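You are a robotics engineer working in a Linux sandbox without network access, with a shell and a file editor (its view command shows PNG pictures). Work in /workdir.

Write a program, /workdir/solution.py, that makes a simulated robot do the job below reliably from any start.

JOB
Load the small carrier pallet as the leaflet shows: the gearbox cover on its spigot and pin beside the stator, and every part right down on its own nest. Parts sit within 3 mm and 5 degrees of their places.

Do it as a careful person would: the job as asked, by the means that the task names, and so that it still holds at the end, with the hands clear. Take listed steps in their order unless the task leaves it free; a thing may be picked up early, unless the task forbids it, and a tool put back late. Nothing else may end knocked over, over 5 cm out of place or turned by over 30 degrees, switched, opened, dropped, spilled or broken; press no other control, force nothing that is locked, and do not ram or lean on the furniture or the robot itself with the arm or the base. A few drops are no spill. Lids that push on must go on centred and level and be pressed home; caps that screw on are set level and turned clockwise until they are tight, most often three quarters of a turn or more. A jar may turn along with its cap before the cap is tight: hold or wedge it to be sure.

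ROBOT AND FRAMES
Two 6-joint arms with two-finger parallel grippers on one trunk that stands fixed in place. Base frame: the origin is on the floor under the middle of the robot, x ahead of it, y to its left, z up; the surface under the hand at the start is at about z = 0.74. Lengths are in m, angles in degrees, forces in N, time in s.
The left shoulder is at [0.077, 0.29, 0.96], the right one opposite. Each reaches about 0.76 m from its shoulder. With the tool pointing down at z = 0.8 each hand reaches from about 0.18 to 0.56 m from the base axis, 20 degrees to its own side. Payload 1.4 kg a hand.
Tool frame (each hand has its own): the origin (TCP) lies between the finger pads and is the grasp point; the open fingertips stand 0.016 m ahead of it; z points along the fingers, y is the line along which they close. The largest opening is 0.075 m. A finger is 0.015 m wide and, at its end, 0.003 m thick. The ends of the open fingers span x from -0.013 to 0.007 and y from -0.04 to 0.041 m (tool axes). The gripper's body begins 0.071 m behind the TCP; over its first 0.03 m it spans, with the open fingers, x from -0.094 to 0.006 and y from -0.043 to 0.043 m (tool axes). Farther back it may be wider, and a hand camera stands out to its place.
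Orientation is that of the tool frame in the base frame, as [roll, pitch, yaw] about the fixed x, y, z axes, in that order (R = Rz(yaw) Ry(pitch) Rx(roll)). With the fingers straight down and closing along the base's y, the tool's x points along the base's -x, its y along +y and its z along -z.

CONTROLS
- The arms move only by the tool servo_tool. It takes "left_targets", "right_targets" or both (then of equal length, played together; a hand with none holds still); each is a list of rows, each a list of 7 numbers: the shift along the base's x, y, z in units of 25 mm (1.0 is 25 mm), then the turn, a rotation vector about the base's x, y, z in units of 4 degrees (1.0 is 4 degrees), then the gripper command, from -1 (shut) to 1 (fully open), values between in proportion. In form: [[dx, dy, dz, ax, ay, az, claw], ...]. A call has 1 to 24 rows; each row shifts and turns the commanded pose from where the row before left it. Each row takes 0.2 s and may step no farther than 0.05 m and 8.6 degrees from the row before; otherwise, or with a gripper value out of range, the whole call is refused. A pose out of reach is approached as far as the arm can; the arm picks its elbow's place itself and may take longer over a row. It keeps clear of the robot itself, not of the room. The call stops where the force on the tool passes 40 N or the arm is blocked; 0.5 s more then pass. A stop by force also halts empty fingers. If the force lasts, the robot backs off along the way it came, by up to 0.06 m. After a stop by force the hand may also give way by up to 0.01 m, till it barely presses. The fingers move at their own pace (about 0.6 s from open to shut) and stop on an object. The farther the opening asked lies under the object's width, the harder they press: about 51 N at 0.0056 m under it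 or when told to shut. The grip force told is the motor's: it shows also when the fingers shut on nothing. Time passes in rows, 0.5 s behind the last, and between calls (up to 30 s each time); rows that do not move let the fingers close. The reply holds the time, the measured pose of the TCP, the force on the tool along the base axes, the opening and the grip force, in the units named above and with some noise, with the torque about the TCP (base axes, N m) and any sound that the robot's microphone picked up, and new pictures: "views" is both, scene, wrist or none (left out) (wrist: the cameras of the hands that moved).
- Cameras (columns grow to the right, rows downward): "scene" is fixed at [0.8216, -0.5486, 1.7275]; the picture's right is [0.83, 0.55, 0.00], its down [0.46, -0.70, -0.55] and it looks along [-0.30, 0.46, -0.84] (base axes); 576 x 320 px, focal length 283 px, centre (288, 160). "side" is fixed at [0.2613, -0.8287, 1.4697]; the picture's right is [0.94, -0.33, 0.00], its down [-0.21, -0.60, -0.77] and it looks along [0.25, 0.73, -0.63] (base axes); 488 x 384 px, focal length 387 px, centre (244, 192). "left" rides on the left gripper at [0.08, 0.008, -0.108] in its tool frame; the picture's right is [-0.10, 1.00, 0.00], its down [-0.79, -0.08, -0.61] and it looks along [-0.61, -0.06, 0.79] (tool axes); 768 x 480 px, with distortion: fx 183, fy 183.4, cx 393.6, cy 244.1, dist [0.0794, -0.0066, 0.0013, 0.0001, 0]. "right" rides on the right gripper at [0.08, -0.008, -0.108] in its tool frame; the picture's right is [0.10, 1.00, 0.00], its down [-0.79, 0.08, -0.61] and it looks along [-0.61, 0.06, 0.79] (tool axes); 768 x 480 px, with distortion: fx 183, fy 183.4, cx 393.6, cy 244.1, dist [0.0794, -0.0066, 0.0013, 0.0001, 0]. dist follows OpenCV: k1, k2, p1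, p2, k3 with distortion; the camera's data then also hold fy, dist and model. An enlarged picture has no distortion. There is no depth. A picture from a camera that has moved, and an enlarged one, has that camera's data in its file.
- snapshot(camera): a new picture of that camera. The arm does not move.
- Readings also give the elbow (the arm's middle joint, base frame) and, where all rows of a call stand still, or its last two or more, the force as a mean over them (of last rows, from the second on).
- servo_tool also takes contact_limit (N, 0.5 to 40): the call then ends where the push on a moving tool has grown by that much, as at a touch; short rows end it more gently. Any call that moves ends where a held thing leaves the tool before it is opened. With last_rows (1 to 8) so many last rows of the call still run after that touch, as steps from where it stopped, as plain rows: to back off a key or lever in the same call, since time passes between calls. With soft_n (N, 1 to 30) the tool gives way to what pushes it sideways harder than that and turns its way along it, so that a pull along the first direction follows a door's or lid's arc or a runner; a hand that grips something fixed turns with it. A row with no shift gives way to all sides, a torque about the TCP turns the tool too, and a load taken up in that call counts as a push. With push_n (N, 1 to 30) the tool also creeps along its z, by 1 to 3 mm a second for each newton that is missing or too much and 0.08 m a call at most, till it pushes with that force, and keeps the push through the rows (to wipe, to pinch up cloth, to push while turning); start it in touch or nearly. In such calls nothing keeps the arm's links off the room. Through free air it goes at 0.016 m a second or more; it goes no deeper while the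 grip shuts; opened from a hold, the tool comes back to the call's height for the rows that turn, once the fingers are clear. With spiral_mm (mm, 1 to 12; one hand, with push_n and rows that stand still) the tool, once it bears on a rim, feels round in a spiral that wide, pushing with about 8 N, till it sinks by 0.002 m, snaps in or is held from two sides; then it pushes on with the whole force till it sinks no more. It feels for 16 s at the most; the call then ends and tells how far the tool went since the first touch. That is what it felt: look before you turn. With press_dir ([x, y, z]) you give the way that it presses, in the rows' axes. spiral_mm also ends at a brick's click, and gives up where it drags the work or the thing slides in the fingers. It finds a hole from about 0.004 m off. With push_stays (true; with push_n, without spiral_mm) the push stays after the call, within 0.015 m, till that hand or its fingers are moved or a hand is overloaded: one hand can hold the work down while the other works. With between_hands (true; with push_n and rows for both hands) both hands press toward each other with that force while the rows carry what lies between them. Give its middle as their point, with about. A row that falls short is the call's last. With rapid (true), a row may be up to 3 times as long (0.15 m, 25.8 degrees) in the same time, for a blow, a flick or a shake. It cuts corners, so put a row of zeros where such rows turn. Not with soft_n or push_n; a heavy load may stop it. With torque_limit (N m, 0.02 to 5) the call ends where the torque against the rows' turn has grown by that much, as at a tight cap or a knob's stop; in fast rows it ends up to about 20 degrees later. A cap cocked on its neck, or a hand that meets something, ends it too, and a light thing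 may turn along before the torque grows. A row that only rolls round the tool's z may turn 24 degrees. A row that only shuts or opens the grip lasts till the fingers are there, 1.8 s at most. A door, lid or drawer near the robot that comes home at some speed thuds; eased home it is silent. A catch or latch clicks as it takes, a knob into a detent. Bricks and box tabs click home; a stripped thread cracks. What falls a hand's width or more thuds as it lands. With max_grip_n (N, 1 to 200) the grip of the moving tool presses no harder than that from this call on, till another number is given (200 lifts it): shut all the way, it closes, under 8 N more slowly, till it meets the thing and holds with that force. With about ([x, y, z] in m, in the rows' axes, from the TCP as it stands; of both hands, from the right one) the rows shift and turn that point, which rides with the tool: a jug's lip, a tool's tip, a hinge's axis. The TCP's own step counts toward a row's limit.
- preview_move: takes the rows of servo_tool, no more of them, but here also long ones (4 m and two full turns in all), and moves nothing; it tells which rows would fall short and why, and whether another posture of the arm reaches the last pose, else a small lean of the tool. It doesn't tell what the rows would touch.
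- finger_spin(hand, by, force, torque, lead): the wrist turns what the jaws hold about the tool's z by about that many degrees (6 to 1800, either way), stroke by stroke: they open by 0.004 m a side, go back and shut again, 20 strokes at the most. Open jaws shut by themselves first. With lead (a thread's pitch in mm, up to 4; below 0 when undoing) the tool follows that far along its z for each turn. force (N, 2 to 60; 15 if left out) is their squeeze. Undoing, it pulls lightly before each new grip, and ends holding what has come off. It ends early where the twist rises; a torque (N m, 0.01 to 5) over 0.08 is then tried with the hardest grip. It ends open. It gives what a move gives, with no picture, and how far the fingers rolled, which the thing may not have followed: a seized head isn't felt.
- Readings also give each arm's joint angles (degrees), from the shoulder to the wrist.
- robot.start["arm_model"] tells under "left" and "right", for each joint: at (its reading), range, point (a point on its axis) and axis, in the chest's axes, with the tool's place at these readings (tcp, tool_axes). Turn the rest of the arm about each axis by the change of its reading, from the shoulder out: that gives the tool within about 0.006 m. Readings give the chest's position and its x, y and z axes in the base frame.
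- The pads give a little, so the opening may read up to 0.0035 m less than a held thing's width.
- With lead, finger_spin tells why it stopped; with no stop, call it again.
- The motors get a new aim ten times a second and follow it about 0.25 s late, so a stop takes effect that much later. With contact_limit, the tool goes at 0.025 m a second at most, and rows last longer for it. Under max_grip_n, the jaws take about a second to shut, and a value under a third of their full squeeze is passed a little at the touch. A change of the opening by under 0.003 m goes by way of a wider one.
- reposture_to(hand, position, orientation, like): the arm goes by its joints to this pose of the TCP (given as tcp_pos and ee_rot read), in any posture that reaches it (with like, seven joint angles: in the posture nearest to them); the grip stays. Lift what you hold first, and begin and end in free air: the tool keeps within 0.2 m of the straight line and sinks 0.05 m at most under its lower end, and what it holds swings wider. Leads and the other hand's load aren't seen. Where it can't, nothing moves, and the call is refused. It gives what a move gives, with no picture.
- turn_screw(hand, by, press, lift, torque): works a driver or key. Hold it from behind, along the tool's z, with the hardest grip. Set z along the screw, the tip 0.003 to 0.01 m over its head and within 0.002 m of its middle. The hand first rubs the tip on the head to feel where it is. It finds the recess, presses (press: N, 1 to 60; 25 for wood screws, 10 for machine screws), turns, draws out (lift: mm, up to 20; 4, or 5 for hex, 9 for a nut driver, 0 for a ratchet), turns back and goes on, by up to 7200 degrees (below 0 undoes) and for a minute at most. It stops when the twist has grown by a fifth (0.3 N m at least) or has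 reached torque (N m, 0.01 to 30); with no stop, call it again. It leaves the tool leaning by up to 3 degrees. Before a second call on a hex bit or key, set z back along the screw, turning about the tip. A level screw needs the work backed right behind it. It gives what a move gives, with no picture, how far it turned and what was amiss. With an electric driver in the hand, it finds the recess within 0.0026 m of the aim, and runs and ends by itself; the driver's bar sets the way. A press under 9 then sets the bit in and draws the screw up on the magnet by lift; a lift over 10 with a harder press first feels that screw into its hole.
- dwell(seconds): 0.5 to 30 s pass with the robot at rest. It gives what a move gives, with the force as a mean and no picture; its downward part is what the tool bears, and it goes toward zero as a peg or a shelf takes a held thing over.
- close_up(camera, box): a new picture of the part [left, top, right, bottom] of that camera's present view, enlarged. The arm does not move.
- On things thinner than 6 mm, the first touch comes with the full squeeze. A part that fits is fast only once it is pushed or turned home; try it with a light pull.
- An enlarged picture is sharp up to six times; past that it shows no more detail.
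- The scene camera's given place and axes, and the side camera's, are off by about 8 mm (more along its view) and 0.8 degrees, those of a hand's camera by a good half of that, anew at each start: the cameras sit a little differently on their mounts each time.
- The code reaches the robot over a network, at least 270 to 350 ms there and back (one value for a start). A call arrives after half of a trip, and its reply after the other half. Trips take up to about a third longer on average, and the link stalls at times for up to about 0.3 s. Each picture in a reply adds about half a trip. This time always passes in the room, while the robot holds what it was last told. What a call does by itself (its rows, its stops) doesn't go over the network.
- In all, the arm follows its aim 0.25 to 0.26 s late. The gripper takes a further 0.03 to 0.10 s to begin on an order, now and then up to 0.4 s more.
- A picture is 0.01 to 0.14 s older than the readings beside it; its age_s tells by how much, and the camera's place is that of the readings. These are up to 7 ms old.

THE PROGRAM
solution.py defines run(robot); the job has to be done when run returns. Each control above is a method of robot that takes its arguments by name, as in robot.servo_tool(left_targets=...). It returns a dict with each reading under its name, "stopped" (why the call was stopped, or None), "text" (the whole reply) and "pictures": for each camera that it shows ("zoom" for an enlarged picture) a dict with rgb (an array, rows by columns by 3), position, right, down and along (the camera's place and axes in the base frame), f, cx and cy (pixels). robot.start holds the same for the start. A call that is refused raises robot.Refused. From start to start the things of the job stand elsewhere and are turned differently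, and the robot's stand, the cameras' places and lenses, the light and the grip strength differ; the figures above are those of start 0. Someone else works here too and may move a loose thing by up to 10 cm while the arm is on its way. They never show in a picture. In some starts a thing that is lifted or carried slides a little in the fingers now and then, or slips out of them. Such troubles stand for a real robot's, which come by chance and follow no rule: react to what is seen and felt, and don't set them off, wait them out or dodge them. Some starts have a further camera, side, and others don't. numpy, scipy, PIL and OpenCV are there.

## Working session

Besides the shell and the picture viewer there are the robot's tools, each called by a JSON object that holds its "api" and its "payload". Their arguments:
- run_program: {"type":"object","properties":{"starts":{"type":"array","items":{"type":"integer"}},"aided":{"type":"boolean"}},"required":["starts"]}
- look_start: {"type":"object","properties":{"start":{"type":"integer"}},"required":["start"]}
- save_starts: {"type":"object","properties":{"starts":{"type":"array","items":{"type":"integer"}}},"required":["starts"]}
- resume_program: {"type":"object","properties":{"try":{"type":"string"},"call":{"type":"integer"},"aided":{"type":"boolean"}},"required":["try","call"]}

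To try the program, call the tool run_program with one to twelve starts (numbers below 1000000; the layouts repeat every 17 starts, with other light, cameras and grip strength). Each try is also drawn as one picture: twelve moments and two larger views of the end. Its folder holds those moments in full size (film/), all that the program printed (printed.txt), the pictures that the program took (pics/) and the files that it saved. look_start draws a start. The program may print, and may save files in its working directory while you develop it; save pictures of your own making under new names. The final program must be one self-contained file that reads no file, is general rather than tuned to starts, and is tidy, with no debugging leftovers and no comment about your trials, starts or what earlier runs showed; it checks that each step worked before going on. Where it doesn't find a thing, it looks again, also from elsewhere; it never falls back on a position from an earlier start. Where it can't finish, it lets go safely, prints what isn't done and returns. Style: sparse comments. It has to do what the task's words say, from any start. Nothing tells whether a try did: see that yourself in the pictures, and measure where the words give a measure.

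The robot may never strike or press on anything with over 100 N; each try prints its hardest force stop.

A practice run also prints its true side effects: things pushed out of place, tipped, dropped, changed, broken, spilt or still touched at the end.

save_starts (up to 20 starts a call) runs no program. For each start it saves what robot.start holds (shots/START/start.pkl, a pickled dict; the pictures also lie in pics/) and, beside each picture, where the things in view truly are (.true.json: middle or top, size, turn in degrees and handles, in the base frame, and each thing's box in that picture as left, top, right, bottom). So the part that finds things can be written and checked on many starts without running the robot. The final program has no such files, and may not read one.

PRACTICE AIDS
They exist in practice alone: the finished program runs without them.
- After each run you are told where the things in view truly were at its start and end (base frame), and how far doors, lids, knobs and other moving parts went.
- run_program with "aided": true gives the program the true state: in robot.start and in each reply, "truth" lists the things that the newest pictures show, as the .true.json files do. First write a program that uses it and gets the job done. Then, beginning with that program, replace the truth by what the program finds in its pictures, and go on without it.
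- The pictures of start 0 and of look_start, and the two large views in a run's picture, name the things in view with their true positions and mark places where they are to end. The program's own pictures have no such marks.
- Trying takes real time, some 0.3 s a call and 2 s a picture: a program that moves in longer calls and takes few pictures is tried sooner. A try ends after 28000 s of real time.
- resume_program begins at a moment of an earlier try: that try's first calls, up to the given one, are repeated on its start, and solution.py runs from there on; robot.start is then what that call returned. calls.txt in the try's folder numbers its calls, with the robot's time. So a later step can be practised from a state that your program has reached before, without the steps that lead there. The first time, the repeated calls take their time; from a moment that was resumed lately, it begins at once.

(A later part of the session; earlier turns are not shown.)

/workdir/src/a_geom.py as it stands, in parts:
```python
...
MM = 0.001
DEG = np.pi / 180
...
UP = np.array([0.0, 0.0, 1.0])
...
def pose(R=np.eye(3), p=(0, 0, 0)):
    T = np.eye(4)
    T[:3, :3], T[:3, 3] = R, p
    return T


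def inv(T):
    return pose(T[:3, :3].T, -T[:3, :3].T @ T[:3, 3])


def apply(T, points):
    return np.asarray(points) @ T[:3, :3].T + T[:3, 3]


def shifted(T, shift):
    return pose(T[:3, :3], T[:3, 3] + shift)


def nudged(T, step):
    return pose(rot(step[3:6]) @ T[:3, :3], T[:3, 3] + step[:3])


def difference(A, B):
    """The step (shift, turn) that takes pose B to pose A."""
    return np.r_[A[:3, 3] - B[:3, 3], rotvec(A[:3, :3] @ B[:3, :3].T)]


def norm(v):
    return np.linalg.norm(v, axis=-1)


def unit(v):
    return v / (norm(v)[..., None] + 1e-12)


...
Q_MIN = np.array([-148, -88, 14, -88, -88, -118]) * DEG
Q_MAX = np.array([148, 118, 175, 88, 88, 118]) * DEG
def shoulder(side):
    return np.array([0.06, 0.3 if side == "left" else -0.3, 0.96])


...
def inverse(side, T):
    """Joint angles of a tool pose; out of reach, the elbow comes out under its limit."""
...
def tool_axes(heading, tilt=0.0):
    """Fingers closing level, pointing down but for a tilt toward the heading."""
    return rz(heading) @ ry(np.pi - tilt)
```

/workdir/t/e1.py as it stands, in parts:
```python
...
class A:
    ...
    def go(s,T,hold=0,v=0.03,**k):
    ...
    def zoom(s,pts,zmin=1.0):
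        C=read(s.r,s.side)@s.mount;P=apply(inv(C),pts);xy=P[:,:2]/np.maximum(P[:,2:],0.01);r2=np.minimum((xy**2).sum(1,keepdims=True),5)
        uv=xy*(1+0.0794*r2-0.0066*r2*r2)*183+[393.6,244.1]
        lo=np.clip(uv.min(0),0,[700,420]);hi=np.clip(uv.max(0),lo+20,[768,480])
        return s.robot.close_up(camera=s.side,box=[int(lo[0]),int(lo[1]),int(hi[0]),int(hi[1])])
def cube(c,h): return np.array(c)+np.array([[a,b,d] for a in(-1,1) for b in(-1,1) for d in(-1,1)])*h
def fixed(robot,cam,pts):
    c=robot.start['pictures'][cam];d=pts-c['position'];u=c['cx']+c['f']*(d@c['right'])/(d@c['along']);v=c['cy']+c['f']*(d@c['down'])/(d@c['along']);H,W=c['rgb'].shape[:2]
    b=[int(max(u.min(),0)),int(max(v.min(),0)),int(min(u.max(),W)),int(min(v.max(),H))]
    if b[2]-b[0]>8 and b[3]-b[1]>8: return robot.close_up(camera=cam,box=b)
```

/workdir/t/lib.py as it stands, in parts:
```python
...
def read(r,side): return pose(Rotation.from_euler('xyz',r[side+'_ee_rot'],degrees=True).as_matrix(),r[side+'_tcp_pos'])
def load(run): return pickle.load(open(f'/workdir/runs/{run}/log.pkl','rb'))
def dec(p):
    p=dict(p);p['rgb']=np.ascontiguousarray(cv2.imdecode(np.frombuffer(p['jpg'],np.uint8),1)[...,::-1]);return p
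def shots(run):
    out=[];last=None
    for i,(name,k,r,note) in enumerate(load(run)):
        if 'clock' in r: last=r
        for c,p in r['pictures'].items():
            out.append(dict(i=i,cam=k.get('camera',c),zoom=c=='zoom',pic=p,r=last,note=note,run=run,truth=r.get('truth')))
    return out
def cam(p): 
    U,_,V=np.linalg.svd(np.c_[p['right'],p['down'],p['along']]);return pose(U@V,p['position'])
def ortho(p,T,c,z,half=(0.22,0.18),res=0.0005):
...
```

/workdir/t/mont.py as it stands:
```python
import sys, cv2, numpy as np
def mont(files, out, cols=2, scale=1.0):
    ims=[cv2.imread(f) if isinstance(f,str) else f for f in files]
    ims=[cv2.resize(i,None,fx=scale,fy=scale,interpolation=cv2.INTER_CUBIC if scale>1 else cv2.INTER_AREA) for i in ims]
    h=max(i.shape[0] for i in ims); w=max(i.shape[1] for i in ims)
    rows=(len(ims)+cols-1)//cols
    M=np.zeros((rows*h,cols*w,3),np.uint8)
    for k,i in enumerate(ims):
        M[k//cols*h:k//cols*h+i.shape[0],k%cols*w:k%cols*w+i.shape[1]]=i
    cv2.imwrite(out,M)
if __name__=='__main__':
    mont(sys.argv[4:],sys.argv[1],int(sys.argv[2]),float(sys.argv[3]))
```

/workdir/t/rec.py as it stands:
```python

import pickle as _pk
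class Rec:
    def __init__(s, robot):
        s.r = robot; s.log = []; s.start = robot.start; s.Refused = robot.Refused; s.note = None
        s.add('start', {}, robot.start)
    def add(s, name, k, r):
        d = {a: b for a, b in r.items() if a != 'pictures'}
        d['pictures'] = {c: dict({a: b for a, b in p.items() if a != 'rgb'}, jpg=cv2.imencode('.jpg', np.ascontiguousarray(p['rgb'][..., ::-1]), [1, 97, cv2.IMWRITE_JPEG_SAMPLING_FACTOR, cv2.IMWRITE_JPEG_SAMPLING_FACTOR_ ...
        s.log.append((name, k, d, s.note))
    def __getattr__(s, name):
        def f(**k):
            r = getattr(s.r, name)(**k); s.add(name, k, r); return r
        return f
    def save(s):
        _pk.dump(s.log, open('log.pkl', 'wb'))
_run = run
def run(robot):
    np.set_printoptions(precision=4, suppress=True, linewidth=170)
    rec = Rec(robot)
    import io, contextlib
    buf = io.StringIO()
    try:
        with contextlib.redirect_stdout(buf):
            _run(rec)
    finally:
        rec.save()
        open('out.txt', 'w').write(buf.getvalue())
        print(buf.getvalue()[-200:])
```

```bash
cd /workdir; cat > src/b_shape.py <<'E'


# ------------------------------------------------------------------ shapes

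class Shape:
    """The edges of a thing and the solids that hide them; built in mm, kept in m."""

    def __init__(self, spacing=2.5):
        self.spacing = spacing
        self.points, self.tangents = np.zeros((0, 3)), np.zeros((0, 3))
        self.sides, self.drums, self.boxes = np.zeros((0, 4)), np.zeros((0, 6)), np.zeros((0, 6))

    def _edge(self, points, tangents):
        self.points = np.vstack([self.points, points * MM])
        self.tangents = np.vstack([self.tangents, tangents])
        return self

    def ring(self, r, z, at=(0, 0), arc=(0, 360)):
        share = (arc[1] - arc[0]) / 360
        n = int(np.ceil(share * np.clip(2 * np.pi * r / self.spacing, 10, 72)))
        a = (arc[0] + (np.arange(n) + 0.5) / n * share * 360) * DEG
        c, s = np.cos(a), np.sin(a)
        return self._edge(np.c_[at[0] + r * c, at[1] + r * s, 0 * a + z], np.c_[-s, c, 0 * a])

    def path(self, corners, sparse=1):
        corners = np.array(corners, float)
        for a, b in zip(corners, corners[1:]):
            n = max(int(norm(b - a) / self.spacing / sparse), 1)
            self._edge(a + np.outer((np.arange(n) + 0.5) / n, b - a), np.tile(unit(b - a), (n, 1)))
        return self

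    def solid(self, r, z0, z1, at=(0, 0), bore=0):
        self.drums = np.vstack([self.drums, np.array([*at, z0, z1, r, bore]) * MM])
        return self

    def wall(self, r, z0, z1, at=(0, 0)):
        n = max(int((z1 - z0) / self.spacing), 1)
        for z in z0 + (np.arange(n) + 0.5) / n * (z1 - z0):
            self.sides = np.vstack([self.sides, np.array([[*at, z, r], [*at, z, -r]]) * MM])
        return self

    def drum(self, r, z0, z1, at=(0, 0), bore=0, chamfer=0):
        self.solid(r, z0, z1 - chamfer, at, bore).wall(r, z0, z1 - chamfer, at).ring(r, z0, at).ring(r, z1 - chamfer, at)
        if chamfer:
            self.solid(r - chamfer, z0, z1, at).ring(r - chamfer, z1, at)
        return self.ring(bore, z1, at) if bore else self

    def block(self, x0, x1, y0, y1, z0, z1):
        self.boxes = np.vstack([self.boxes, np.array([x0, y0, z0, x1, y1, z1]) * MM])
        return self.path([(x0, y0, z1), (x1, y0, z1), (x1, y1, z1), (x0, y1, z1), (x0, y0, z1)], sparse=3)

    def hides(self, points, eye, skin=-0.3 * MM):
        """Which points lie behind the solids, seen from the eye (all in the shape's frame)."""
        ray = (eye - points + 1e-9)[:, None, :]
        hidden = np.zeros(len(points), bool)
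        if len(self.drums):
            D = self.drums
            za, zb = [(z - points[:, 2:]) / ray[..., 2] for z in (D[:, 2] - skin, D[:, 3] + skin)]
            t0, t1 = np.maximum(np.minimum(za, zb), 0), np.minimum(np.maximum(za, zb), 1)
            off, run = points[:, None, :2] - D[:, :2], ray[..., :2]
            a, b, c = (run * run).sum(-1), (off * run).sum(-1), (off * off).sum(-1)
            near, first, last = [a * t * t + 2 * b * t + c for t in (np.clip(-b / a, t0, t1), t0, t1)]
            in_bore = (D[:, 5] > 0) & (np.maximum(first, last) < (D[:, 5] - skin) ** 2)
            hidden |= ((t1 > t0) & (near < (D[:, 4] + skin) ** 2) & ~in_bore).any(1)
        if len(self.boxes):
            ta, tb = [(c - points[:, None]) / ray for c in (self.boxes[:, :3] - skin, self.boxes[:, 3:] + skin)]
            hidden |= (np.maximum(np.minimum(ta, tb).max(-1), 0) < np.minimum(np.maximum(ta, tb).min(-1), 1)).any(1)
        return hidden

    def edges(self, eye):
        """All edge points and their tangents, with the drums' silhouettes as seen from the eye."""
        r, to_eye = self.sides[:, 3:], eye[:2] - self.sides[:, :2]
        lean = np.minimum(abs(r) / norm(to_eye)[:, None], 1)
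        way = unit(to_eye)
        rim = self.sides[:, :2] + abs(r) * lean * way + r * np.sqrt(1 - lean ** 2) * way[:, ::-1] * [-1, 1]
        return (np.vstack([self.points, np.c_[rim, self.sides[:, 2]]]),
                np.vstack([self.tangents, np.tile(UP, (len(rim), 1))]))
E
cat > src/d_view.py <<'E'


# ---------------------------------------------------------------- pictures

def camera_pose(picture):
    U, _, V = np.linalg.svd(np.c_[picture["right"], picture["down"], picture["along"]])
    return pose(U @ V, picture["position"])


def spread(shift, turn):
    """A pose covariance from standard deviations in mm and degrees."""
    return np.diag(np.r_[np.broadcast_to(shift, 3) * MM, np.broadcast_to(turn, 3) * DEG] ** 2)


def carried(cov, lever):
    """A pose covariance, told about a point that lies `lever` from its own."""
    A = np.eye(6)
    A[:3, 3:] = np.cross(np.eye(3), lever).T
    return A @ cov @ A.T


def lookup(image, uv):
    uv = np.asarray(uv, np.float32)
    flat = uv.reshape(-1, 2)
    padded = np.zeros((len(flat) // 1024 + 1) * 2048, np.float32)
    padded[:flat.size] = flat.ravel()
    values = cv2.remap(image, padded.reshape(-1, 1024, 2), None, cv2.INTER_LINEAR)
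    return values.reshape((-1,) + image.shape[2:])[:len(flat)].reshape(uv.shape[:-1] + image.shape[2:])


class Fit:
    """A pose found in a picture; `match` is the share of the `count` visible edge points that lie on edges."""

    def __init__(self, T, cov, match=0.0, count=0):
        self.T, self.cov, self.match, self.count = T, cov, match, count


class View:
    """A picture without distortion, its camera pose and its edges."""

    def __init__(self, picture, T=None):
        self.T = camera_pose(picture) if T is None else T
        self.f, self.centre = picture["f"], np.array([picture["cx"], picture["cy"]]) - 0.5
        self.rgb = np.asarray(picture["rgb"], np.float32)
        self.size = np.array(self.rgb.shape[1::-1])
        self.free = np.zeros(self.rgb.shape[:2], np.float32)
        self.free[3:-3, 3:-3] = 1
        self.others = []
        r, g, b = cv2.split(np.log(self.rgb + 25))
        self.tone = cv2.merge([cv2.GaussianBlur(c, None, s) for c, s in
                               (((r + g + b) / 3, 0.8), (1.3 * (r - b), 1.2), (1.3 * (2 * g - r - b), 1.2))])
        self.gx, self.gy = [cv2.Sobel(self.tone, -1, k, 1 - k) / 8 for k in (1, 0)]
        power = (self.gx ** 2 + self.gy ** 2).sum(-1)
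        self.faint = max(2.2 * np.sqrt(np.percentile(power[::3, ::3], 35)), 0.012)
        self.grain = cv2.merge([(self.gx ** 2 - self.gy ** 2).sum(-1), 2 * (self.gx * self.gy).sum(-1)])
        self.grain /= (cv2.dilate(power, np.ones((3, 3))) + 2 * self.faint ** 2)[..., None]
        self.blurred = {}

    def project(self, points):
        P = (points - self.T[:3, 3]) @ self.T[:3, :3]
        return P[..., :2] / np.maximum(P[..., 2:], 1e-3) * self.f + self.centre

    def scale(self, point):
        """Pixels per metre at a point."""
        return self.f / max((point - self.T[:3, 3]) @ self.T[:3, 2], 0.03)

    def outline(self, shape, T, cut=True):
        """A shape's visible edge points, with their pixels and their normals in the picture."""
        eye = apply(inv(T), self.T[:3, 3])
        points, tangents = shape.edges(eye)
        keep = ~shape.hides(points, eye)
        points, tangents = apply(T, points), tangents @ T[:3, :3].T
        uv = self.project(points)
        if cut:
            keep &= lookup(self.free, uv) > 0.5
            for other, at in self.others:
                if other is not shape:
                    back = inv(at)
                    keep[keep] = ~other.hides(apply(back, points[keep]), apply(back, self.T[:3, 3]))
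        along = unit(self.project(points + tangents * 1e-4) - uv)
        self.kept = keep
        return points[keep], uv[keep], along[keep, ::-1] * [1, -1]

    def grain_at(self, uv, normals, blur):
        """How well edges of these normals agree with the picture at these pixels."""
        level = max(int(round(2 * np.log2(max(blur, 0.1)))), 0)
        if level not in self.blurred:
            sigma = 2 ** (level / 2)
            self.blurred[level] = cv2.GaussianBlur(self.grain * self.free[..., None], None, sigma) * np.hypot(sigma, 1)
        c, s = np.moveaxis(lookup(self.blurred[level], uv), -1, 0)
        nx, ny = normals[..., 0], normals[..., 1]
        return np.minimum(c * (nx * nx - ny * ny) + s * 2 * nx * ny, 0.8)

    def motion(self, points, origin):
        """The pixels' derivatives by a pose step about the origin: points x 2 x 6."""
        R = self.T[:3, :3]
        P = (points - self.T[:3, 3]) @ R
        by_shift = (R.T[:2] - (P[:, :2] / P[:, 2:])[..., None] * R.T[2]) * (self.f / P[:, 2, None, None])
        return np.concatenate([by_shift, np.cross((points - origin)[:, None], by_shift)], -1)

    def peaks(self, uv, normals, reach):
        """The strongest edges across each edge point: their offsets in pixels and their weights."""
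        s = np.arange(-reach - 1, reach + 2)
        at = uv[:, None] + s[:, None] * normals[:, None]
        gx, gy = lookup(self.gx, at), lookup(self.gy, at)
        across = ((gx * normals[:, :1, None] + gy * normals[:, 1:, None]) ** 2).sum(-1)
        aligned = across / ((gx * gx + gy * gy).sum(-1) + 1e-9)
        g = np.sqrt(across)
        a, b, c = g[:, :-2], g[:, 1:-1], g[:, 2:]
        weight = ((b > a) & (b >= c)) * b ** 3 / (b ** 3 + (1.3 * self.faint) ** 3) * aligned[:, 1:-1] ** 3
        weight *= lookup(self.free, at)[:, 1:-1]
        offset = s[1:-1] + np.clip(0.5 * (c - a) / np.maximum(2 * b - a - c, 1e-9), -0.5, 0.5)
        best = np.argsort(-weight * b, 1)[:, :5]
        return np.take_along_axis(offset, best, 1), np.take_along_axis(weight, best, 1)

    def refine(self, shape, T, cov, start=None, reach=8):
        """Pulls a shape onto the picture's edges; T and cov are what is known beforehand."""
        fit, known = Fit(T if start is None else start, cov), np.linalg.inv(cov)
        while True:
            points, uv, normals = self.outline(shape, fit.T)
            if len(points) < 12:
                return Fit(T, cov)
            J = np.einsum("ni,nij->nj", normals, self.motion(points, fit.T[:3, 3]))
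            offset, weight = self.peaks(uv, normals, int(reach) + 1)
            pull, step = known @ difference(T, fit.T), np.zeros(6)
            for sigma in np.geomspace(reach / 2, max(reach / 5, 0.7), 6):
                like = weight * np.exp(-0.5 * ((offset - (J @ step)[:, None]) / sigma) ** 2)
                share = like / (like.sum(1, keepdims=True) + 0.3) / (1.5 * sigma) ** 2
                H = (J.T * share.sum(1)) @ J + known
                step = np.linalg.solve(H, J.T @ (share * offset).sum(1) + pull)
            miss = offset - (J @ step)[:, None]
            match = (weight * np.exp(-0.5 * (miss / 1.2) ** 2)).max(1).mean()
            fit = Fit(nudged(fit.T, step), np.linalg.inv(H), match, len(points))
            if reach <= 2.5:
                return fit
            reach = max(reach * 0.6, 2.5)

    def search(self, shape, T, cov, tries=3):
        """Finds a shape anywhere within what cov allows, by sliding it over the picture first."""
        points, uv, normals = self.outline(shape, T)
        if len(points) < 12:
            return Fit(T, cov)
        thin = slice(None, None, len(points) // 300 + 1)
        M = self.motion(points[thin], T[:3, 3])
        _, sizes, ways = np.linalg.svd(M.reshape(-1, 6) @ np.linalg.cholesky(cov) / np.sqrt(len(M)), full_matrices=False)
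        pitch = np.clip(np.sqrt(sizes[0] * sizes[1]) / 7, 1.5, 4)
        pitch = max(pitch, (sizes[:3].prod() / 30) ** (1 / 3))
        counts = (2.8 * sizes[:3] / pitch / [1, 1, 1.5]).astype(int)
        grid = np.stack(np.meshgrid(*[np.linspace(-2.8, 2.8, 2 * n + 1) * (n > 0) for n in counts]), -1).reshape(-1, 3)
        grid = grid[norm(grid) < 3.3]
        steps = grid @ ways[:3] @ np.linalg.cholesky(cov).T
        moved = uv[thin] + np.einsum("nij,kj->kni", M, steps, optimize=True)
        score = self.grain_at(moved, normals[thin], pitch * 0.7).mean(1) - 0.002 * norm(grid) ** 2
        fits, top = [], score.max()
        while len(fits) < tries and score.max() >= top - 0.35 * abs(top):
            k = score.argmax()
            fits.append(self.refine(shape, T, cov, nudged(T, steps[k]), max(2 * pitch, min(2 * sizes[3], 12), 5)))
            score[norm((grid - grid[k]) * sizes[:3]) < 3 * pitch] = -9
        return max(fits, key=lambda fit: fit.match)
E
cat >> t/lib.py <<'E'
def draw(v,items,scale=1,im=None):
    if im is None: im=cv2.resize(v.rgb[...,::-1].astype(np.uint8),None,fx=scale,fy=scale,interpolation=cv2.INTER_CUBIC)
    for it in items:
        _,uv,n=v.outline(it[0],it[1]);col=it[2] if len(it)>2 else (0,0,255)
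        for p in uv: cv2.circle(im,tuple((((p+.5)*scale-.5)*16).astype(int)),12,col,-1,cv2.LINE_AA,4)
    return im
def text(im,s,y=16):
    cv2.putText(im,s,(4,y),0,0.5,(0,0,0),3);cv2.putText(im,s,(4,y),0,0.5,(0,255,255),1);return im
class FixedN:
    "evaluate a shape builder with the sample counts frozen"
def bundle(views,poses,build,par,free,sig=2.0,reach=5,iters=3,posecov=None,verbose=True,parsig=3.0):
    "views: list of View; poses: object poses; build(par)->Shape"
    par=dict(par)
    for it in range(iters):
        sh=build(par);alts=[]
        for k in free:
            for e in(1e-3,-1e-3):
                a=build({**par,k:par[k]+e})
                if len(a.points)==len(sh.points) and len(a.sides)==len(sh.sides): break
            alts.append((a,e))
        H=np.eye(len(free))/parsig**2;g=np.zeros(len(free));ms=[]
        for i,v in enumerate(views):
            f=v.refine(sh,poses[i],spread(10,3) if posecov is None else posecov,reach=max(reach,2.5));poses[i]=f.T;ms.append(f.match)
            P,uv,n=v.outline(sh,f.T);keep=v.kept
            if len(P)<20: continue
            M=np.einsum('ni,nij->nj',n,v.motion(P,f.T[:3,3]));eye=apply(inv(f.T),v.T[:3,3]);P0=sh.edges(eye)[0][keep]
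            Ml=M[:,:3]@f.T[:3,:3]
            B=np.stack([((a.edges(eye)[0][keep]-P0)/e*Ml).sum(1) for a,e in alts],1)
            off,w=v.peaks(uv,n,int(reach));like=w*np.exp(-.5*(off/sig)**2);sh_=like/(like.sum(1,keepdims=True)+.3);W=sh_.sum(1);y=(sh_*off).sum(1)
            A=np.c_[M,B];HH=(A.T*W)@A;gg=A.T@y
            K=HH[6:,:6]@np.linalg.inv(HH[:6,:6]+np.linalg.inv(spread(10,3) if posecov is None else posecov))
            H+=HH[6:,6:]-K@HH[:6,6:];g+=gg[6:]-K@gg[:6]
        d=np.linalg.solve(H,g)*1.3
        for k,x in zip(free,d): par[k]+=x
        if verbose: print('match %.3f min %.2f step %.2f'%(np.mean(ms),np.min(ms),abs(d).max()),end=' | ')
    if verbose: print()
    return par,np.array(ms)
E
cat > t/pal.py <<'E'
exec(open('/workdir/t/lib.py').read())
par=dict(z=24,px=145,py=190,bx=135,by=180,br=4,bz=27.5,rz=17,rw=208,ri=193,rl=110,fw=163,fi=148,fl=61,rbx=85,rby=200.5,fbx=155.5,fby=40,rbz=21,ch=2)
N=dict(c=(70,106,24,39,10,53),s=(-75,119,26,35,7,48),g=(-51,8.5,15.5,30,7.5,48),w=(-48.5,-149,15,30,9.7,43),n=(-113,-148,12,30,7.2,39),t=(70,-106,47,28.5,27.5,40),p=(45,7,9,40,2.5,47.5))
for k,v in N.items(): par.update({k+'_'+a:b for a,b in zip(('x','y','R','Z','r','z'),v)})
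for k,v in dict(pc=(-116,8,16,40,6.5),rc=(-83.5,-70,18,43,8),A=(127,126,7,40,0),B=(27,148.5,7,40,0)).items(): par.update({k+'_'+a:b for a,b in zip(('x','y','R','Z','r'),v)})
for k in N: par[k+'_c']=2 if k!='p' else 1
def build(p):
    s=Shape(3).block(-p['px'],p['px'],-p['py'],p['py'],8,p['z'])
    for k in N:
        at=(p[k+'_x'],p[k+'_y']);s.drum(p[k+'_R'],p['z'],p[k+'_Z'],at).drum(p[k+'_r'],p[k+'_Z'],p[k+'_z'],at,chamfer=p[k+'_c'])
    for k in('pc','rc','A','B'): s.drum(p[k+'_R'],p['z'],p[k+'_Z'],(p[k+'_x'],p[k+'_y']),bore=p[k+'_r'])
    for a in(-1,1):
        for b in(-1,0,1): s.drum(p['br'],p['z'],p['bz'],(b*p['bx'],a*p['by']))
        s.block(-p['rl'],p['rl'],*sorted([a*p['ri'],a*p['rw']]),0,p['rz']).block(*sorted([a*p['fi'],a*p['fw']]),-p['fl'],p['fl'],0,p['rz'])
        s.path([(-p['rl'],a*p['rw'],p['z0']),(p['rl'],a*p['rw'],p['z0'])],3).path([(a*p['fw'],-p['fl'],p['z0']),(a*p['fw'],p['fl'],p['z0'])],3)
        for b in(-1,1): s.drum(p['br'],p['rz'],p['rbz'],(b*p['rbx'],a*p['rby'])).drum(p['br'],p['rz'],p['rbz'],(a*p['fbx'],b*p['fby']))
    return s
par['z0']=0
if __name__=='__main__':
    sh=build(par);print(len(sh.points),len(sh.sides))
    V=[];Ts=[];ims=[];t=time.time();meta=[]
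    for run,c in(('005_start0',(0.57,0.05)),('005_start5',(0.57,0)),('005_start11',(0.57,0))):
        for s in [s for s in shots(run) if s['zoom']]:
            v=View(dec(s['pic']));T=pose(p=[*c,0.74])
            dark=cv2.morphologyEx((cv2.GaussianBlur(v.rgb.max(-1),None,2)<62).astype('u1'),cv2.MORPH_OPEN,np.ones((21,21)))
            v.free*=1-cv2.dilate(dark,np.ones((15,15)))
            f=v.search(sh,T,carried(spread(7,3 if s['cam'] in('left','right') else 0.8),T[:3,3]-v.T[:3,3]))
            print('%.2f'%f.match,end=' ')
            meta.append((run,s['i'],f.T,f.match))
            if len(meta)%22==3: ims.append(draw(v,[(sh,f.T)]))
    print(time.time()-t)
    pickle.dump(meta,open('/workdir/t/palmeta.pkl','wb'))
    mont(ims,'/workdir/t/a.png',2,1)
E
python3 t/pal.py
```

```text
1915 154
0.70 0.63 0.66 0.62 0.68 0.58 0.64 0.57 0.60 0.58 0.61 0.60 0.59 0.65 0.57 0.63 0.55 0.61 0.61 0.60 0.62 0.64 0.60 0.63 0.57 0.58 0.60 0.54 0.61 0.55 0.62 0.60 0.65 0.54 0.60 0.65 0.61 0.56 0.55 0.60 0.60 0.62 0.62 0.56 0.64 0.59 0.63 0.56 0.63 0.54 0.56 0.58 0.53 0.58 0.60 0.58 0.58 0.63 0.58 0.61 0.53 0.60 0.61 0.57 0.53 0.58 0.51 0.56 0.56 0.58 0.56 0.51 0.58 0.59 0.49 0.59 0.63 0.57 0.58 0.50 0.52 0.57 0.55 0.61 0.63 0.38 0.68 0.62 0.68 0.59 0.65 0.56 0.59 0.60 0.58 0.62 0.61 0.60 0.63 0.64 0.62 0.62 0.58 0.63 0.62 0.62 0.59 0.63 0.57 0.60 0.61 0.61 0.61 0.53 0.62 0.64 0.55 0.65 0.66 0.61 0.61 0.55 0.57 0.62 0.58 0.63 28.408045768737793
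```

View /workdir/t/a.png

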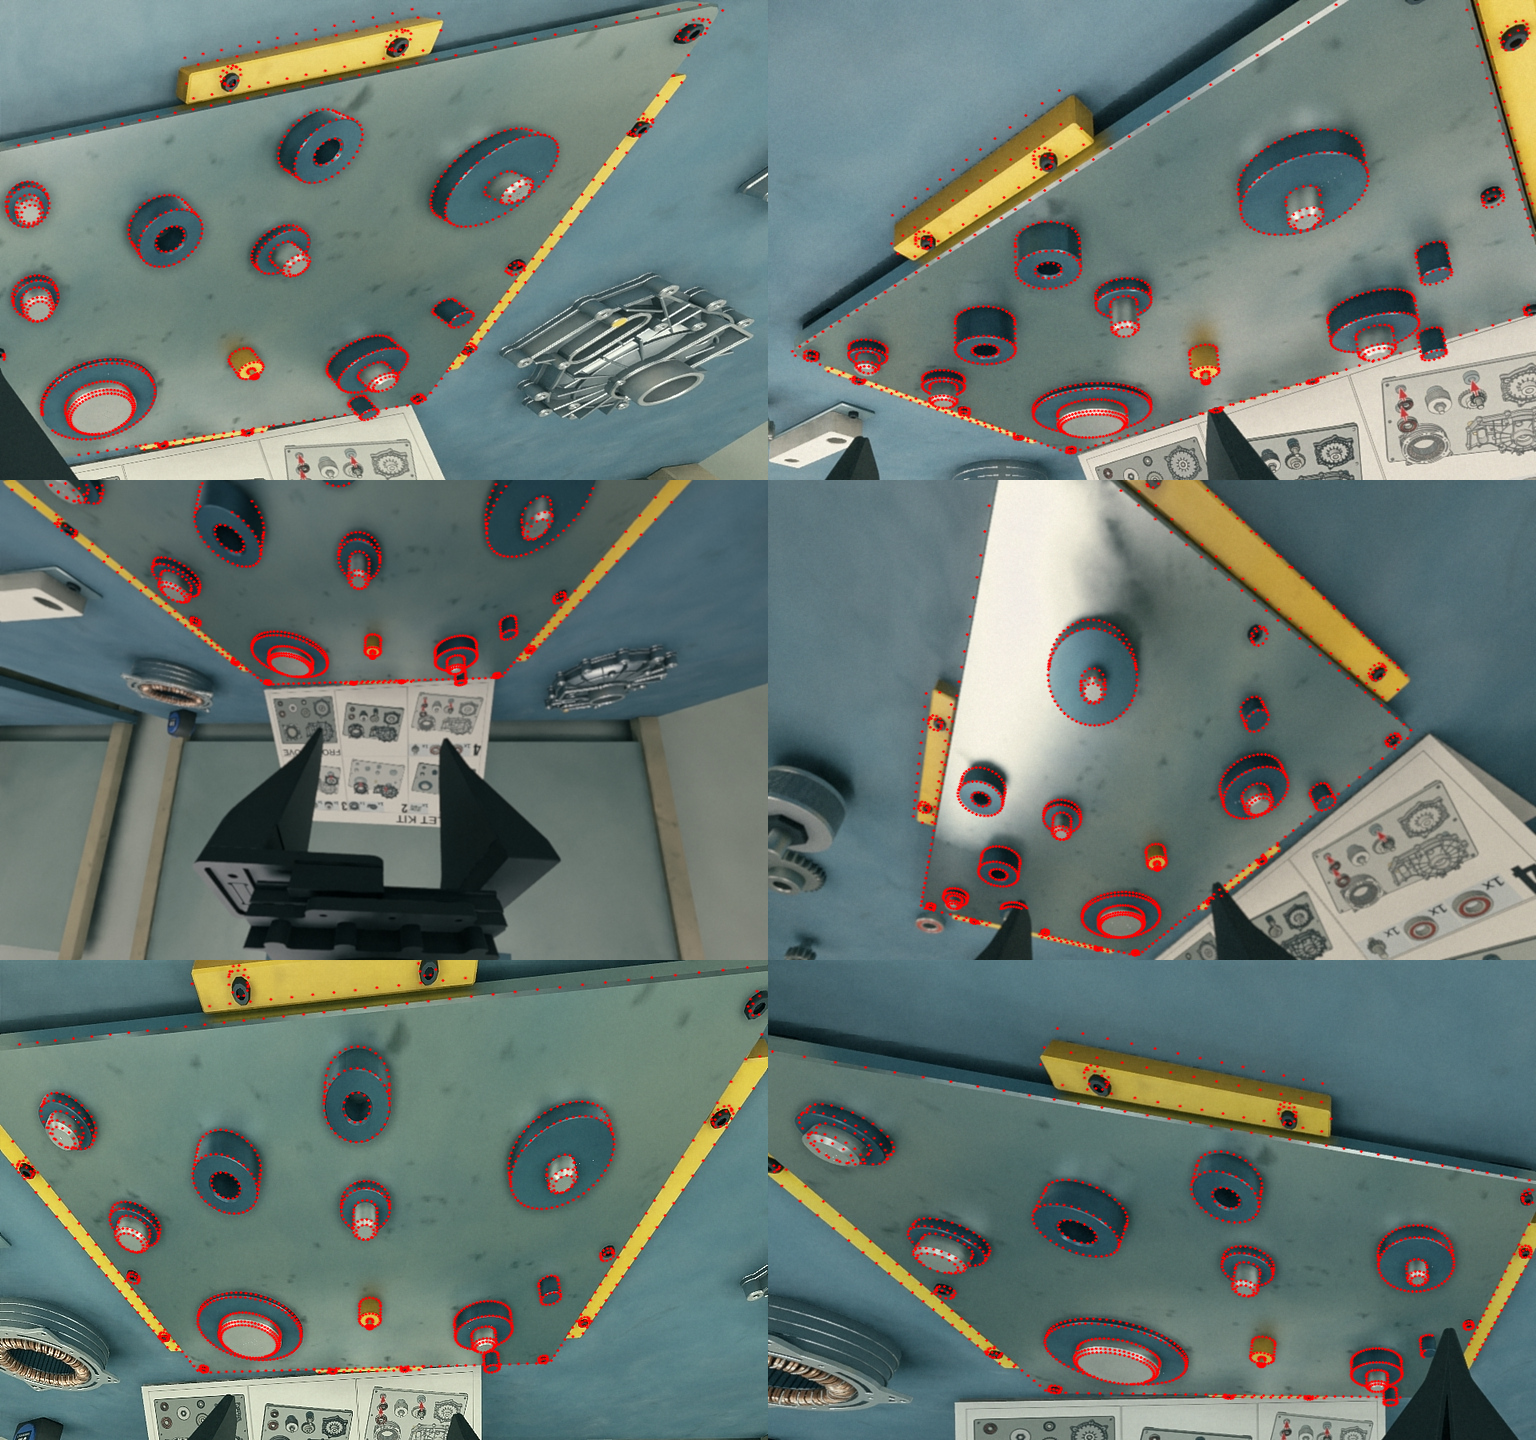

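```bash
cd /workdir; cat >> t/lib.py <<'E'
def mkview(s,thr=62):
    v=View(dec(s['pic']))
    dark=cv2.morphologyEx((cv2.GaussianBlur(v.rgb.max(-1),None,2)<thr).astype('u1'),cv2.MORPH_OPEN,np.ones((21,21)))
    v.free*=1-cv2.dilate(dark,np.ones((15,15)));return v
E
cat > t/pal2.py <<'E'
__name__='x';exec(open('/workdir/t/pal.py').read())
meta=pickle.load(open('/workdir/t/palmeta.pkl','rb'))
S={(s['run'],s['i']):s for run in('005_start0','005_start5','005_start11') for s in shots(run) if s['zoom']}
sel=[m for m in meta if S[m[:2]]['pic']['f']>330 and m[3]>.5][::2][:52];print(len(sel))
V=[mkview(S[m[:2]]) for m in sel];Ts=[m[2] for m in sel]
par.update(fw=161,fi=146,fbx=153.5,fl=60,rz=18)
free=[k for k in par if k not in('by','c_z','A_r','B_r','ch')]
par,ms=bundle(V,Ts,build,par,free,2.5,7,4)
par,ms=bundle(V,Ts,build,par,free,1.3,4,4)
par,ms=bundle(V,Ts,build,par,free,0.8,3,4)
print({k:round(float(v),2) for k,v in par.items()})
pickle.dump(par,open('/workdir/t/palpar.pkl','wb'))
E
time python3 t/pal2.py
```

```text
52Traceback (most recent call last):
  File "/workdir/t/pal2.py", line 8, in <module>
    par,ms=bundle(V,Ts,build,par,free,2.5,7,4)
           ~~~~~~^^^^^^^^^^^^^^^^^^^^^^^^^^^^^
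  File "<string>", line 51, in bundle
IndexError: boolean index did not match indexed array along axis 0; size of axis is 2067 but size of corresponding boolean axis is 2069

real	0m5.253s
user	0m3.950s
sys	0m1.473s
```

```bash
cd /workdir; sed -i 's/^    par=dict(par)$/    par={k:v+(np.random.uniform(.01,.03) if k in free else 0) for k,v in par.items()}/; s/for e in(1e-3,-1e-3)/for e in(1e-5,-1e-5)/' t/lib.py; time python3 t/pal2.py
```

```text
52
match 0.606 min 0.51 step 2.82 | match 0.701 min 0.59 step 1.19 | match 0.708 min 0.60 step 0.42 | match 0.707 min 0.60 step 0.41 | 
match 0.707 min 0.60 step 0.87 | match 0.726 min 0.61 step 0.47 | match 0.729 min 0.61 step 0.25 | match 0.732 min 0.61 step 0.27 | 
match 0.734 min 0.62 step 0.28 | match 0.736 min 0.63 step 0.24 | match 0.737 min 0.63 step 0.13 | match 0.737 min 0.63 step 0.04 | 
{'z': 24.95, 'px': 146.29, 'py': 190.59, 'bx': 134.68, 'by': 180.0, 'br': 3.57, 'bz': 28.51, 'rz': 18.55, 'rw': 209.04, 'ri': 193.04, 'rl': 111.09, 'fw': 161.09, 'fi': 147.02, 'fl': 61.01, 'rbx': 85.26, 'rby': 200.78, 'fbx': 153.51, 'fby': 40.42, 'rbz': 22.27, 'ch': 2.0, 'c_x': 69.33, 'c_y': 106.04, 'c_R': 23.95, 'c_Z': 40.39, 'c_r': 9.69, 'c_z': 53.0, 's_x': -75.83, 's_y': 119.2, 's_R': 26.07, 's_Z': 36.44, 's_r': 6.97, 's_z': 46.96, 'g_x': -51.57, 'g_y': 8.11, 'g_R': 16.0, 'g_Z': 32.29, 'g_r': 7.48, 'g_z': 46.93, 'w_x': -49.54, 'w_y': -149.47, 'w_R': 15.0, 'w_Z': 32.37, 'w_r': 10.04, 'w_z': 43.93, 'n_x': -114.09, 'n_y': -149.52, 'n_R': 12.0, 'n_Z': 32.43, 'n_r': 7.5, 'n_z': 41.91, 't_x': 69.4, 't_y': -105.97, 't_R': 48.24, 't_Z': 29.44, 't_r': 28.68, 't_z': 40.92, 'p_x': 44.4, 'p_y': 6.99, 'p_R': 8.74, 'p_Z': 40.5, 'p_r': 2.12, 'p_z': 47.91, 'pc_x': -116.13, 'pc_y': 8.11, 'pc_R': 16.04, 'pc_Z': 40.22, 'pc_r': 6.05, 'rc_x': -83.85,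 'rc_y': -70.73, 'rc_R': 18.03, 'rc_Z': 44.22, 'rc_r': 8.07, 'A_x': 126.53, 'A_y': 126.91, 'A_R': 6.74, 'A_Z': 40.22, 'A_r': 0.0, 'B_x': 26.25, 'B_y': 149.22, 'B_R': 6.83, 'B_Z': 40.3, 'B_r': 0.0, 'c_c': -0.17, 's_c': -0.11, 'g_c': -0.11, 'w_c': 2.0, 'n_c': 1.97, 't_c': 3.06, 'p_c': -0.13, 'z0': 4.5}
real	0m46.867s
user	1m22.462s
sys	0m1.360s
```

```bash
cd /workdir; cat > t/e1b.py <<'E'
def run(robot):
    rng=np.random.default_rng(int(robot.start['left_tcp_pos'][0]*1e4))
    th={t['name']:t for t in robot.start['truth']}
    pc=np.array(th['small carrier pallet']['centre'])
    arms=[A(robot,s) for s in('right','left')]
    def park(a):
        az=(50 if a.side=='left' else -50)*DEG
        a.go(pose(tool_axes(az,10*DEG),shoulder(a.side)+[0.28*np.cos(az),0.28*np.sin(az),0]))
    for a in arms:
        for g in(1,0,-1):
            a.g=g;a.go(a.cmd,hold=3);robot.close_up(camera=a.side,box=[270,185,520,340])
        park(a)
    for n in('small gearbox cover','small wound stator','small end shield'):
        robot.note=n
        for cam in('scene','side'): fixed(robot,cam,cube(th[n]['centre'],[0.07,0.07,0.02]))
    th['leaf']=dict(centre=pc+[0.235,-0.12,0.04],size=[0.05,0.14,0.12])
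    for k,xy in dict(n1=(-80,-148),n2=(-83,-30),n3=(-75,118),n4=(60,60),n5=(68,-105)).items(): th[k]=dict(centre=np.r_[pc[:2]+np.array(xy)*MM,0.775],size=[0.1,0.1,0.02])
    for a in arms:
        for name,t in th.items():
            c=np.array(t['centre'])
            if 'pallet' in name or (a.side=='left')!=(c[1]>pc[1]): continue
            cand=[]
            for i in range(3000):
                p=np.r_[c[:2]+rng.uniform([-0.2,-0.15],[0.12,0.15]),rng.uniform(0.87,0.93)]
                if p[0]>pc[0]+0.1: continue
                az=np.arctan2(*(p-shoulder(a.side))[1::-1]);h=az+rng.uniform(-100,100)*DEG;tl=rng.uniform(-10,45)*DEG
                T=pose(tool_axes(h,tl),p);q=inverse(a.side,T)
                C=T@a.mount;P=apply(inv(C),c);rad=max(t['size'])/2/P[2]
                if (q<Q_MIN+8*DEG).any() or (q>Q_MAX-8*DEG).any() or P[2]<0.08 or P[1]/P[2]+rad>-0.05+0.35*abs(P[0]/P[2]) or abs(P[0]/P[2])>0.9 or P[1]/P[2]<-0.9 or C[0,3]<0.22 or p[0]<0.25: continue
                cand.append((norm(P),q[5],T))
                if len(cand)>40: break
            cand.sort(key=lambda x:x[0]);k=6 if name[6:9] in('gea','wou','end') else 3 if len(name)>4 else 1
            cand=sorted(cand[:3*k:3],key=lambda x:x[1])
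            for _,_,T in cand:
                a.go(T,hold=2);robot.note=name;a.zoom(cube(c,np.array([max(t['size'][:2])]*2+[t['size'][2]])*0.45+0.008))
        a.go(shifted(a.cmd,[-0.02,0,0.05]))
        park(a)
E
cat src/a_geom.py t/e1.py t/e1b.py t/rec.py > solution.py
```

```text
(no output)
```

{"api": "run_program", "payload": {"starts": [1,7,11,6], "aided": true}}

```text
start 1: the program ran to its end; ended at 162 s after 103 calls; force stops 0; side effects: none; picture: runs/006_start1/film.png
truly, at the start (base frame, m): small gearbox cover middle [0.618, 0.379, 0.763], turned 104.0 degrees; small wound stator middle [0.743, -0.457, 0.762], turned -121.0 degrees; small end shield middle [0.322, 0.156, 0.756], turned 155.0 degrees; small drive gear middle [0.302, -0.239, 0.753], turned -60.0 degrees; pinion shaft middle [0.451, -0.306, 0.77], turned -169.0 degrees; finished rotor middle [0.299, -0.386, 0.782], turned 121.0 degrees; wide sealed bearing middle [0.384, -0.419, 0.747], turned 50.0 degrees; narrow sealed bearing middle [0.458, -0.424, 0.745], turned -124.0 degrees; small carrier pallet middle [0.57, -0.05, 0.766], turned -90.0 degrees
truly, at the end (base frame, m): small gearbox cover middle [0.618, 0.379, 0.763], turned 104.0 degrees; small wound stator middle [0.743, -0.457, 0.762], turned -121.0 degrees; small end shield middle [0.322, 0.156, 0.756], turned 155.0 degrees; small drive gear middle [0.302, -0.239, 0.753], turned -60.0 degrees; pinion shaft middle [0.451, -0.306, 0.77], turned -169.0 degrees; finished rotor middle [0.299, -0.386, 0.782], turned 121.0 degrees; wide sealed bearing middle [0.384, -0.419, 0.747], turned 50.0 degrees; narrow sealed bearing middle [0.458, -0.424, 0.745], turned -124.0 degrees

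start 7: the program ran to its end; ended at 187 s after 103 calls; force stops 0; side effects: none; picture: runs/006_start7/film.png
truly, at the start (base frame, m): small gearbox cover middle [0.617, 0.323, 0.763], turned -84.0 degrees; small wound stator middle [0.634, -0.513, 0.762], turned 13.0 degrees; small end shield middle [0.398, 0.247, 0.756], turned 145.0 degrees; small drive gear middle [0.458, -0.358, 0.753], turned 77.0 degrees; pinion shaft middle [0.426, -0.273, 0.77], turned -85.0 degrees; finished rotor middle [0.411, -0.515, 0.782], turned 125.0 degrees; wide sealed bearing middle [0.373, -0.186, 0.747], turned -178.0 degrees; narrow sealed bearing middle [0.377, -0.36, 0.745], turned -45.0 degrees; small carrier pallet middle [0.57, -0.05, 0.766], turned -90.0 degrees
truly, at the end (base frame, m): small gearbox cover middle [0.617, 0.323, 0.763], turned -84.0 degrees; small wound stator middle [0.634, -0.513, 0.762], turned 13.0 degrees; small end shield middle [0.398, 0.247, 0.756], turned 145.0 degrees; small drive gear middle [0.458, -0.358, 0.753], turned 77.0 degrees; pinion shaft middle [0.426, -0.273, 0.77], turned -85.0 degrees; finished rotor middle [0.411, -0.515, 0.782], turned 125.0 degrees; wide sealed bearing middle [0.373, -0.186, 0.747], turned -178.0 degrees; narrow sealed bearing middle [0.377, -0.36, 0.745], turned -45.0 degrees

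start 11: the program ran to its end; ended at 158 s after 103 calls; force stops 0; side effects: none; picture: runs/006_start11/film.png
truly, at the start (base frame, m): small gearbox cover middle [0.623, 0.415, 0.763], turned -105.0 degrees; small wound stator middle [0.662, -0.33, 0.762], turned -93.0 degrees; small end shield middle [0.348, 0.305, 0.756], turned -140.0 degrees; small drive gear middle [0.323, -0.286, 0.753], turned -86.0 degrees; pinion shaft middle [0.389, -0.409, 0.77], turned 176.0 degrees; finished rotor middle [0.366, -0.162, 0.782], turned -56.0 degrees; wide sealed bearing middle [0.417, -0.285, 0.747], turned -39.0 degrees; narrow sealed bearing middle [0.435, -0.482, 0.745], turned 128.0 degrees; small carrier pallet middle [0.57, 0.0, 0.766], turned -90.0 degrees
truly, at the end (base frame, m): small gearbox cover middle [0.623, 0.415, 0.763], turned -105.0 degrees; small wound stator middle [0.662, -0.33, 0.762], turned -93.0 degrees; small end shield middle [0.348, 0.305, 0.756], turned -140.0 degrees; small drive gear middle [0.323, -0.286, 0.753], turned -86.0 degrees; pinion shaft middle [0.389, -0.409, 0.77], turned 176.0 degrees; finished rotor middle [0.366, -0.162, 0.782], turned -56.0 degrees; wide sealed bearing middle [0.417, -0.285, 0.747], turned -39.0 degrees; narrow sealed bearing middle [0.435, -0.482, 0.745], turned 128.0 degrees

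start 6: the program ran to its end; ended at 183 s after 106 calls; force stops 0; side effects: none; picture: runs/006_start6/film.png
truly, at the start (base frame, m): small gearbox cover middle [0.68, 0.312, 0.763], turned 9.0 degrees; small wound stator middle [0.723, -0.399, 0.762], turned -82.0 degrees; small end shield middle [0.426, 0.239, 0.756], turned 62.0 degrees; small drive gear middle [0.313, -0.269, 0.753], turned 67.0 degrees; pinion shaft middle [0.281, -0.371, 0.77], turned -24.0 degrees; finished rotor middle [0.453, -0.366, 0.766], turned 91.0 degrees; wide sealed bearing middle [0.521, -0.532, 0.747], turned -68.0 degrees; narrow sealed bearing middle [0.413, -0.285, 0.745], turned -148.0 degrees; small carrier pallet middle [0.57, -0.05, 0.766], turned -90.0 degrees
truly, at the end (base frame, m): small gearbox cover middle [0.68, 0.312, 0.763], turned 9.0 degrees; small wound stator middle [0.723, -0.399, 0.762], turned -82.0 degrees; small end shield middle [0.426, 0.239, 0.756], turned 62.0 degrees; small drive gear middle [0.313, -0.269, 0.753], turned 67.0 degrees; pinion shaft middle [0.281, -0.371, 0.77], turned -24.0 degrees; finished rotor middle [0.453, -0.366, 0.766], turned 91.0 degrees; wide sealed bearing middle [0.521, -0.532, 0.747], turned -68.0 degrees; narrow sealed bearing middle [0.413, -0.285, 0.745], turned -148.0 degrees
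```

```bash
cd /workdir; cat > t/an2.py <<'E'
exec(open('/workdir/t/lib.py').read())
S=[s for r in(1,7,11,6) for s in shots(f'006_start{r}') if s['zoom'] and s['cam'] in('left','right')]
ims=[]
for n,k in(('finished rotor',3),('pinion shaft',2),('small drive gear',2),('wide sealed bearing',1),('n1',1),('n2',1),('n4',1),('leaf',1)):
    L=[s for s in S if isinstance(s['note'],str) and s['note']==n];print(n,len(L))
    L2=sorted(L,key=lambda s:s['pic']['position'][2])[:k]
    if k==3: L2[2]=L[-1]
    ims+=[dec(s['pic'])['rgb'][...,::-1] for s in L2]
mont(ims,'/workdir/t/a.png',3,0.7)
E
python3 t/an2.py
```

```text
finished rotor 12
pinion shaft 12
small drive gear 12
wide sealed bearing 12
n1 4
n2 4
n4 4
leaf 4
```

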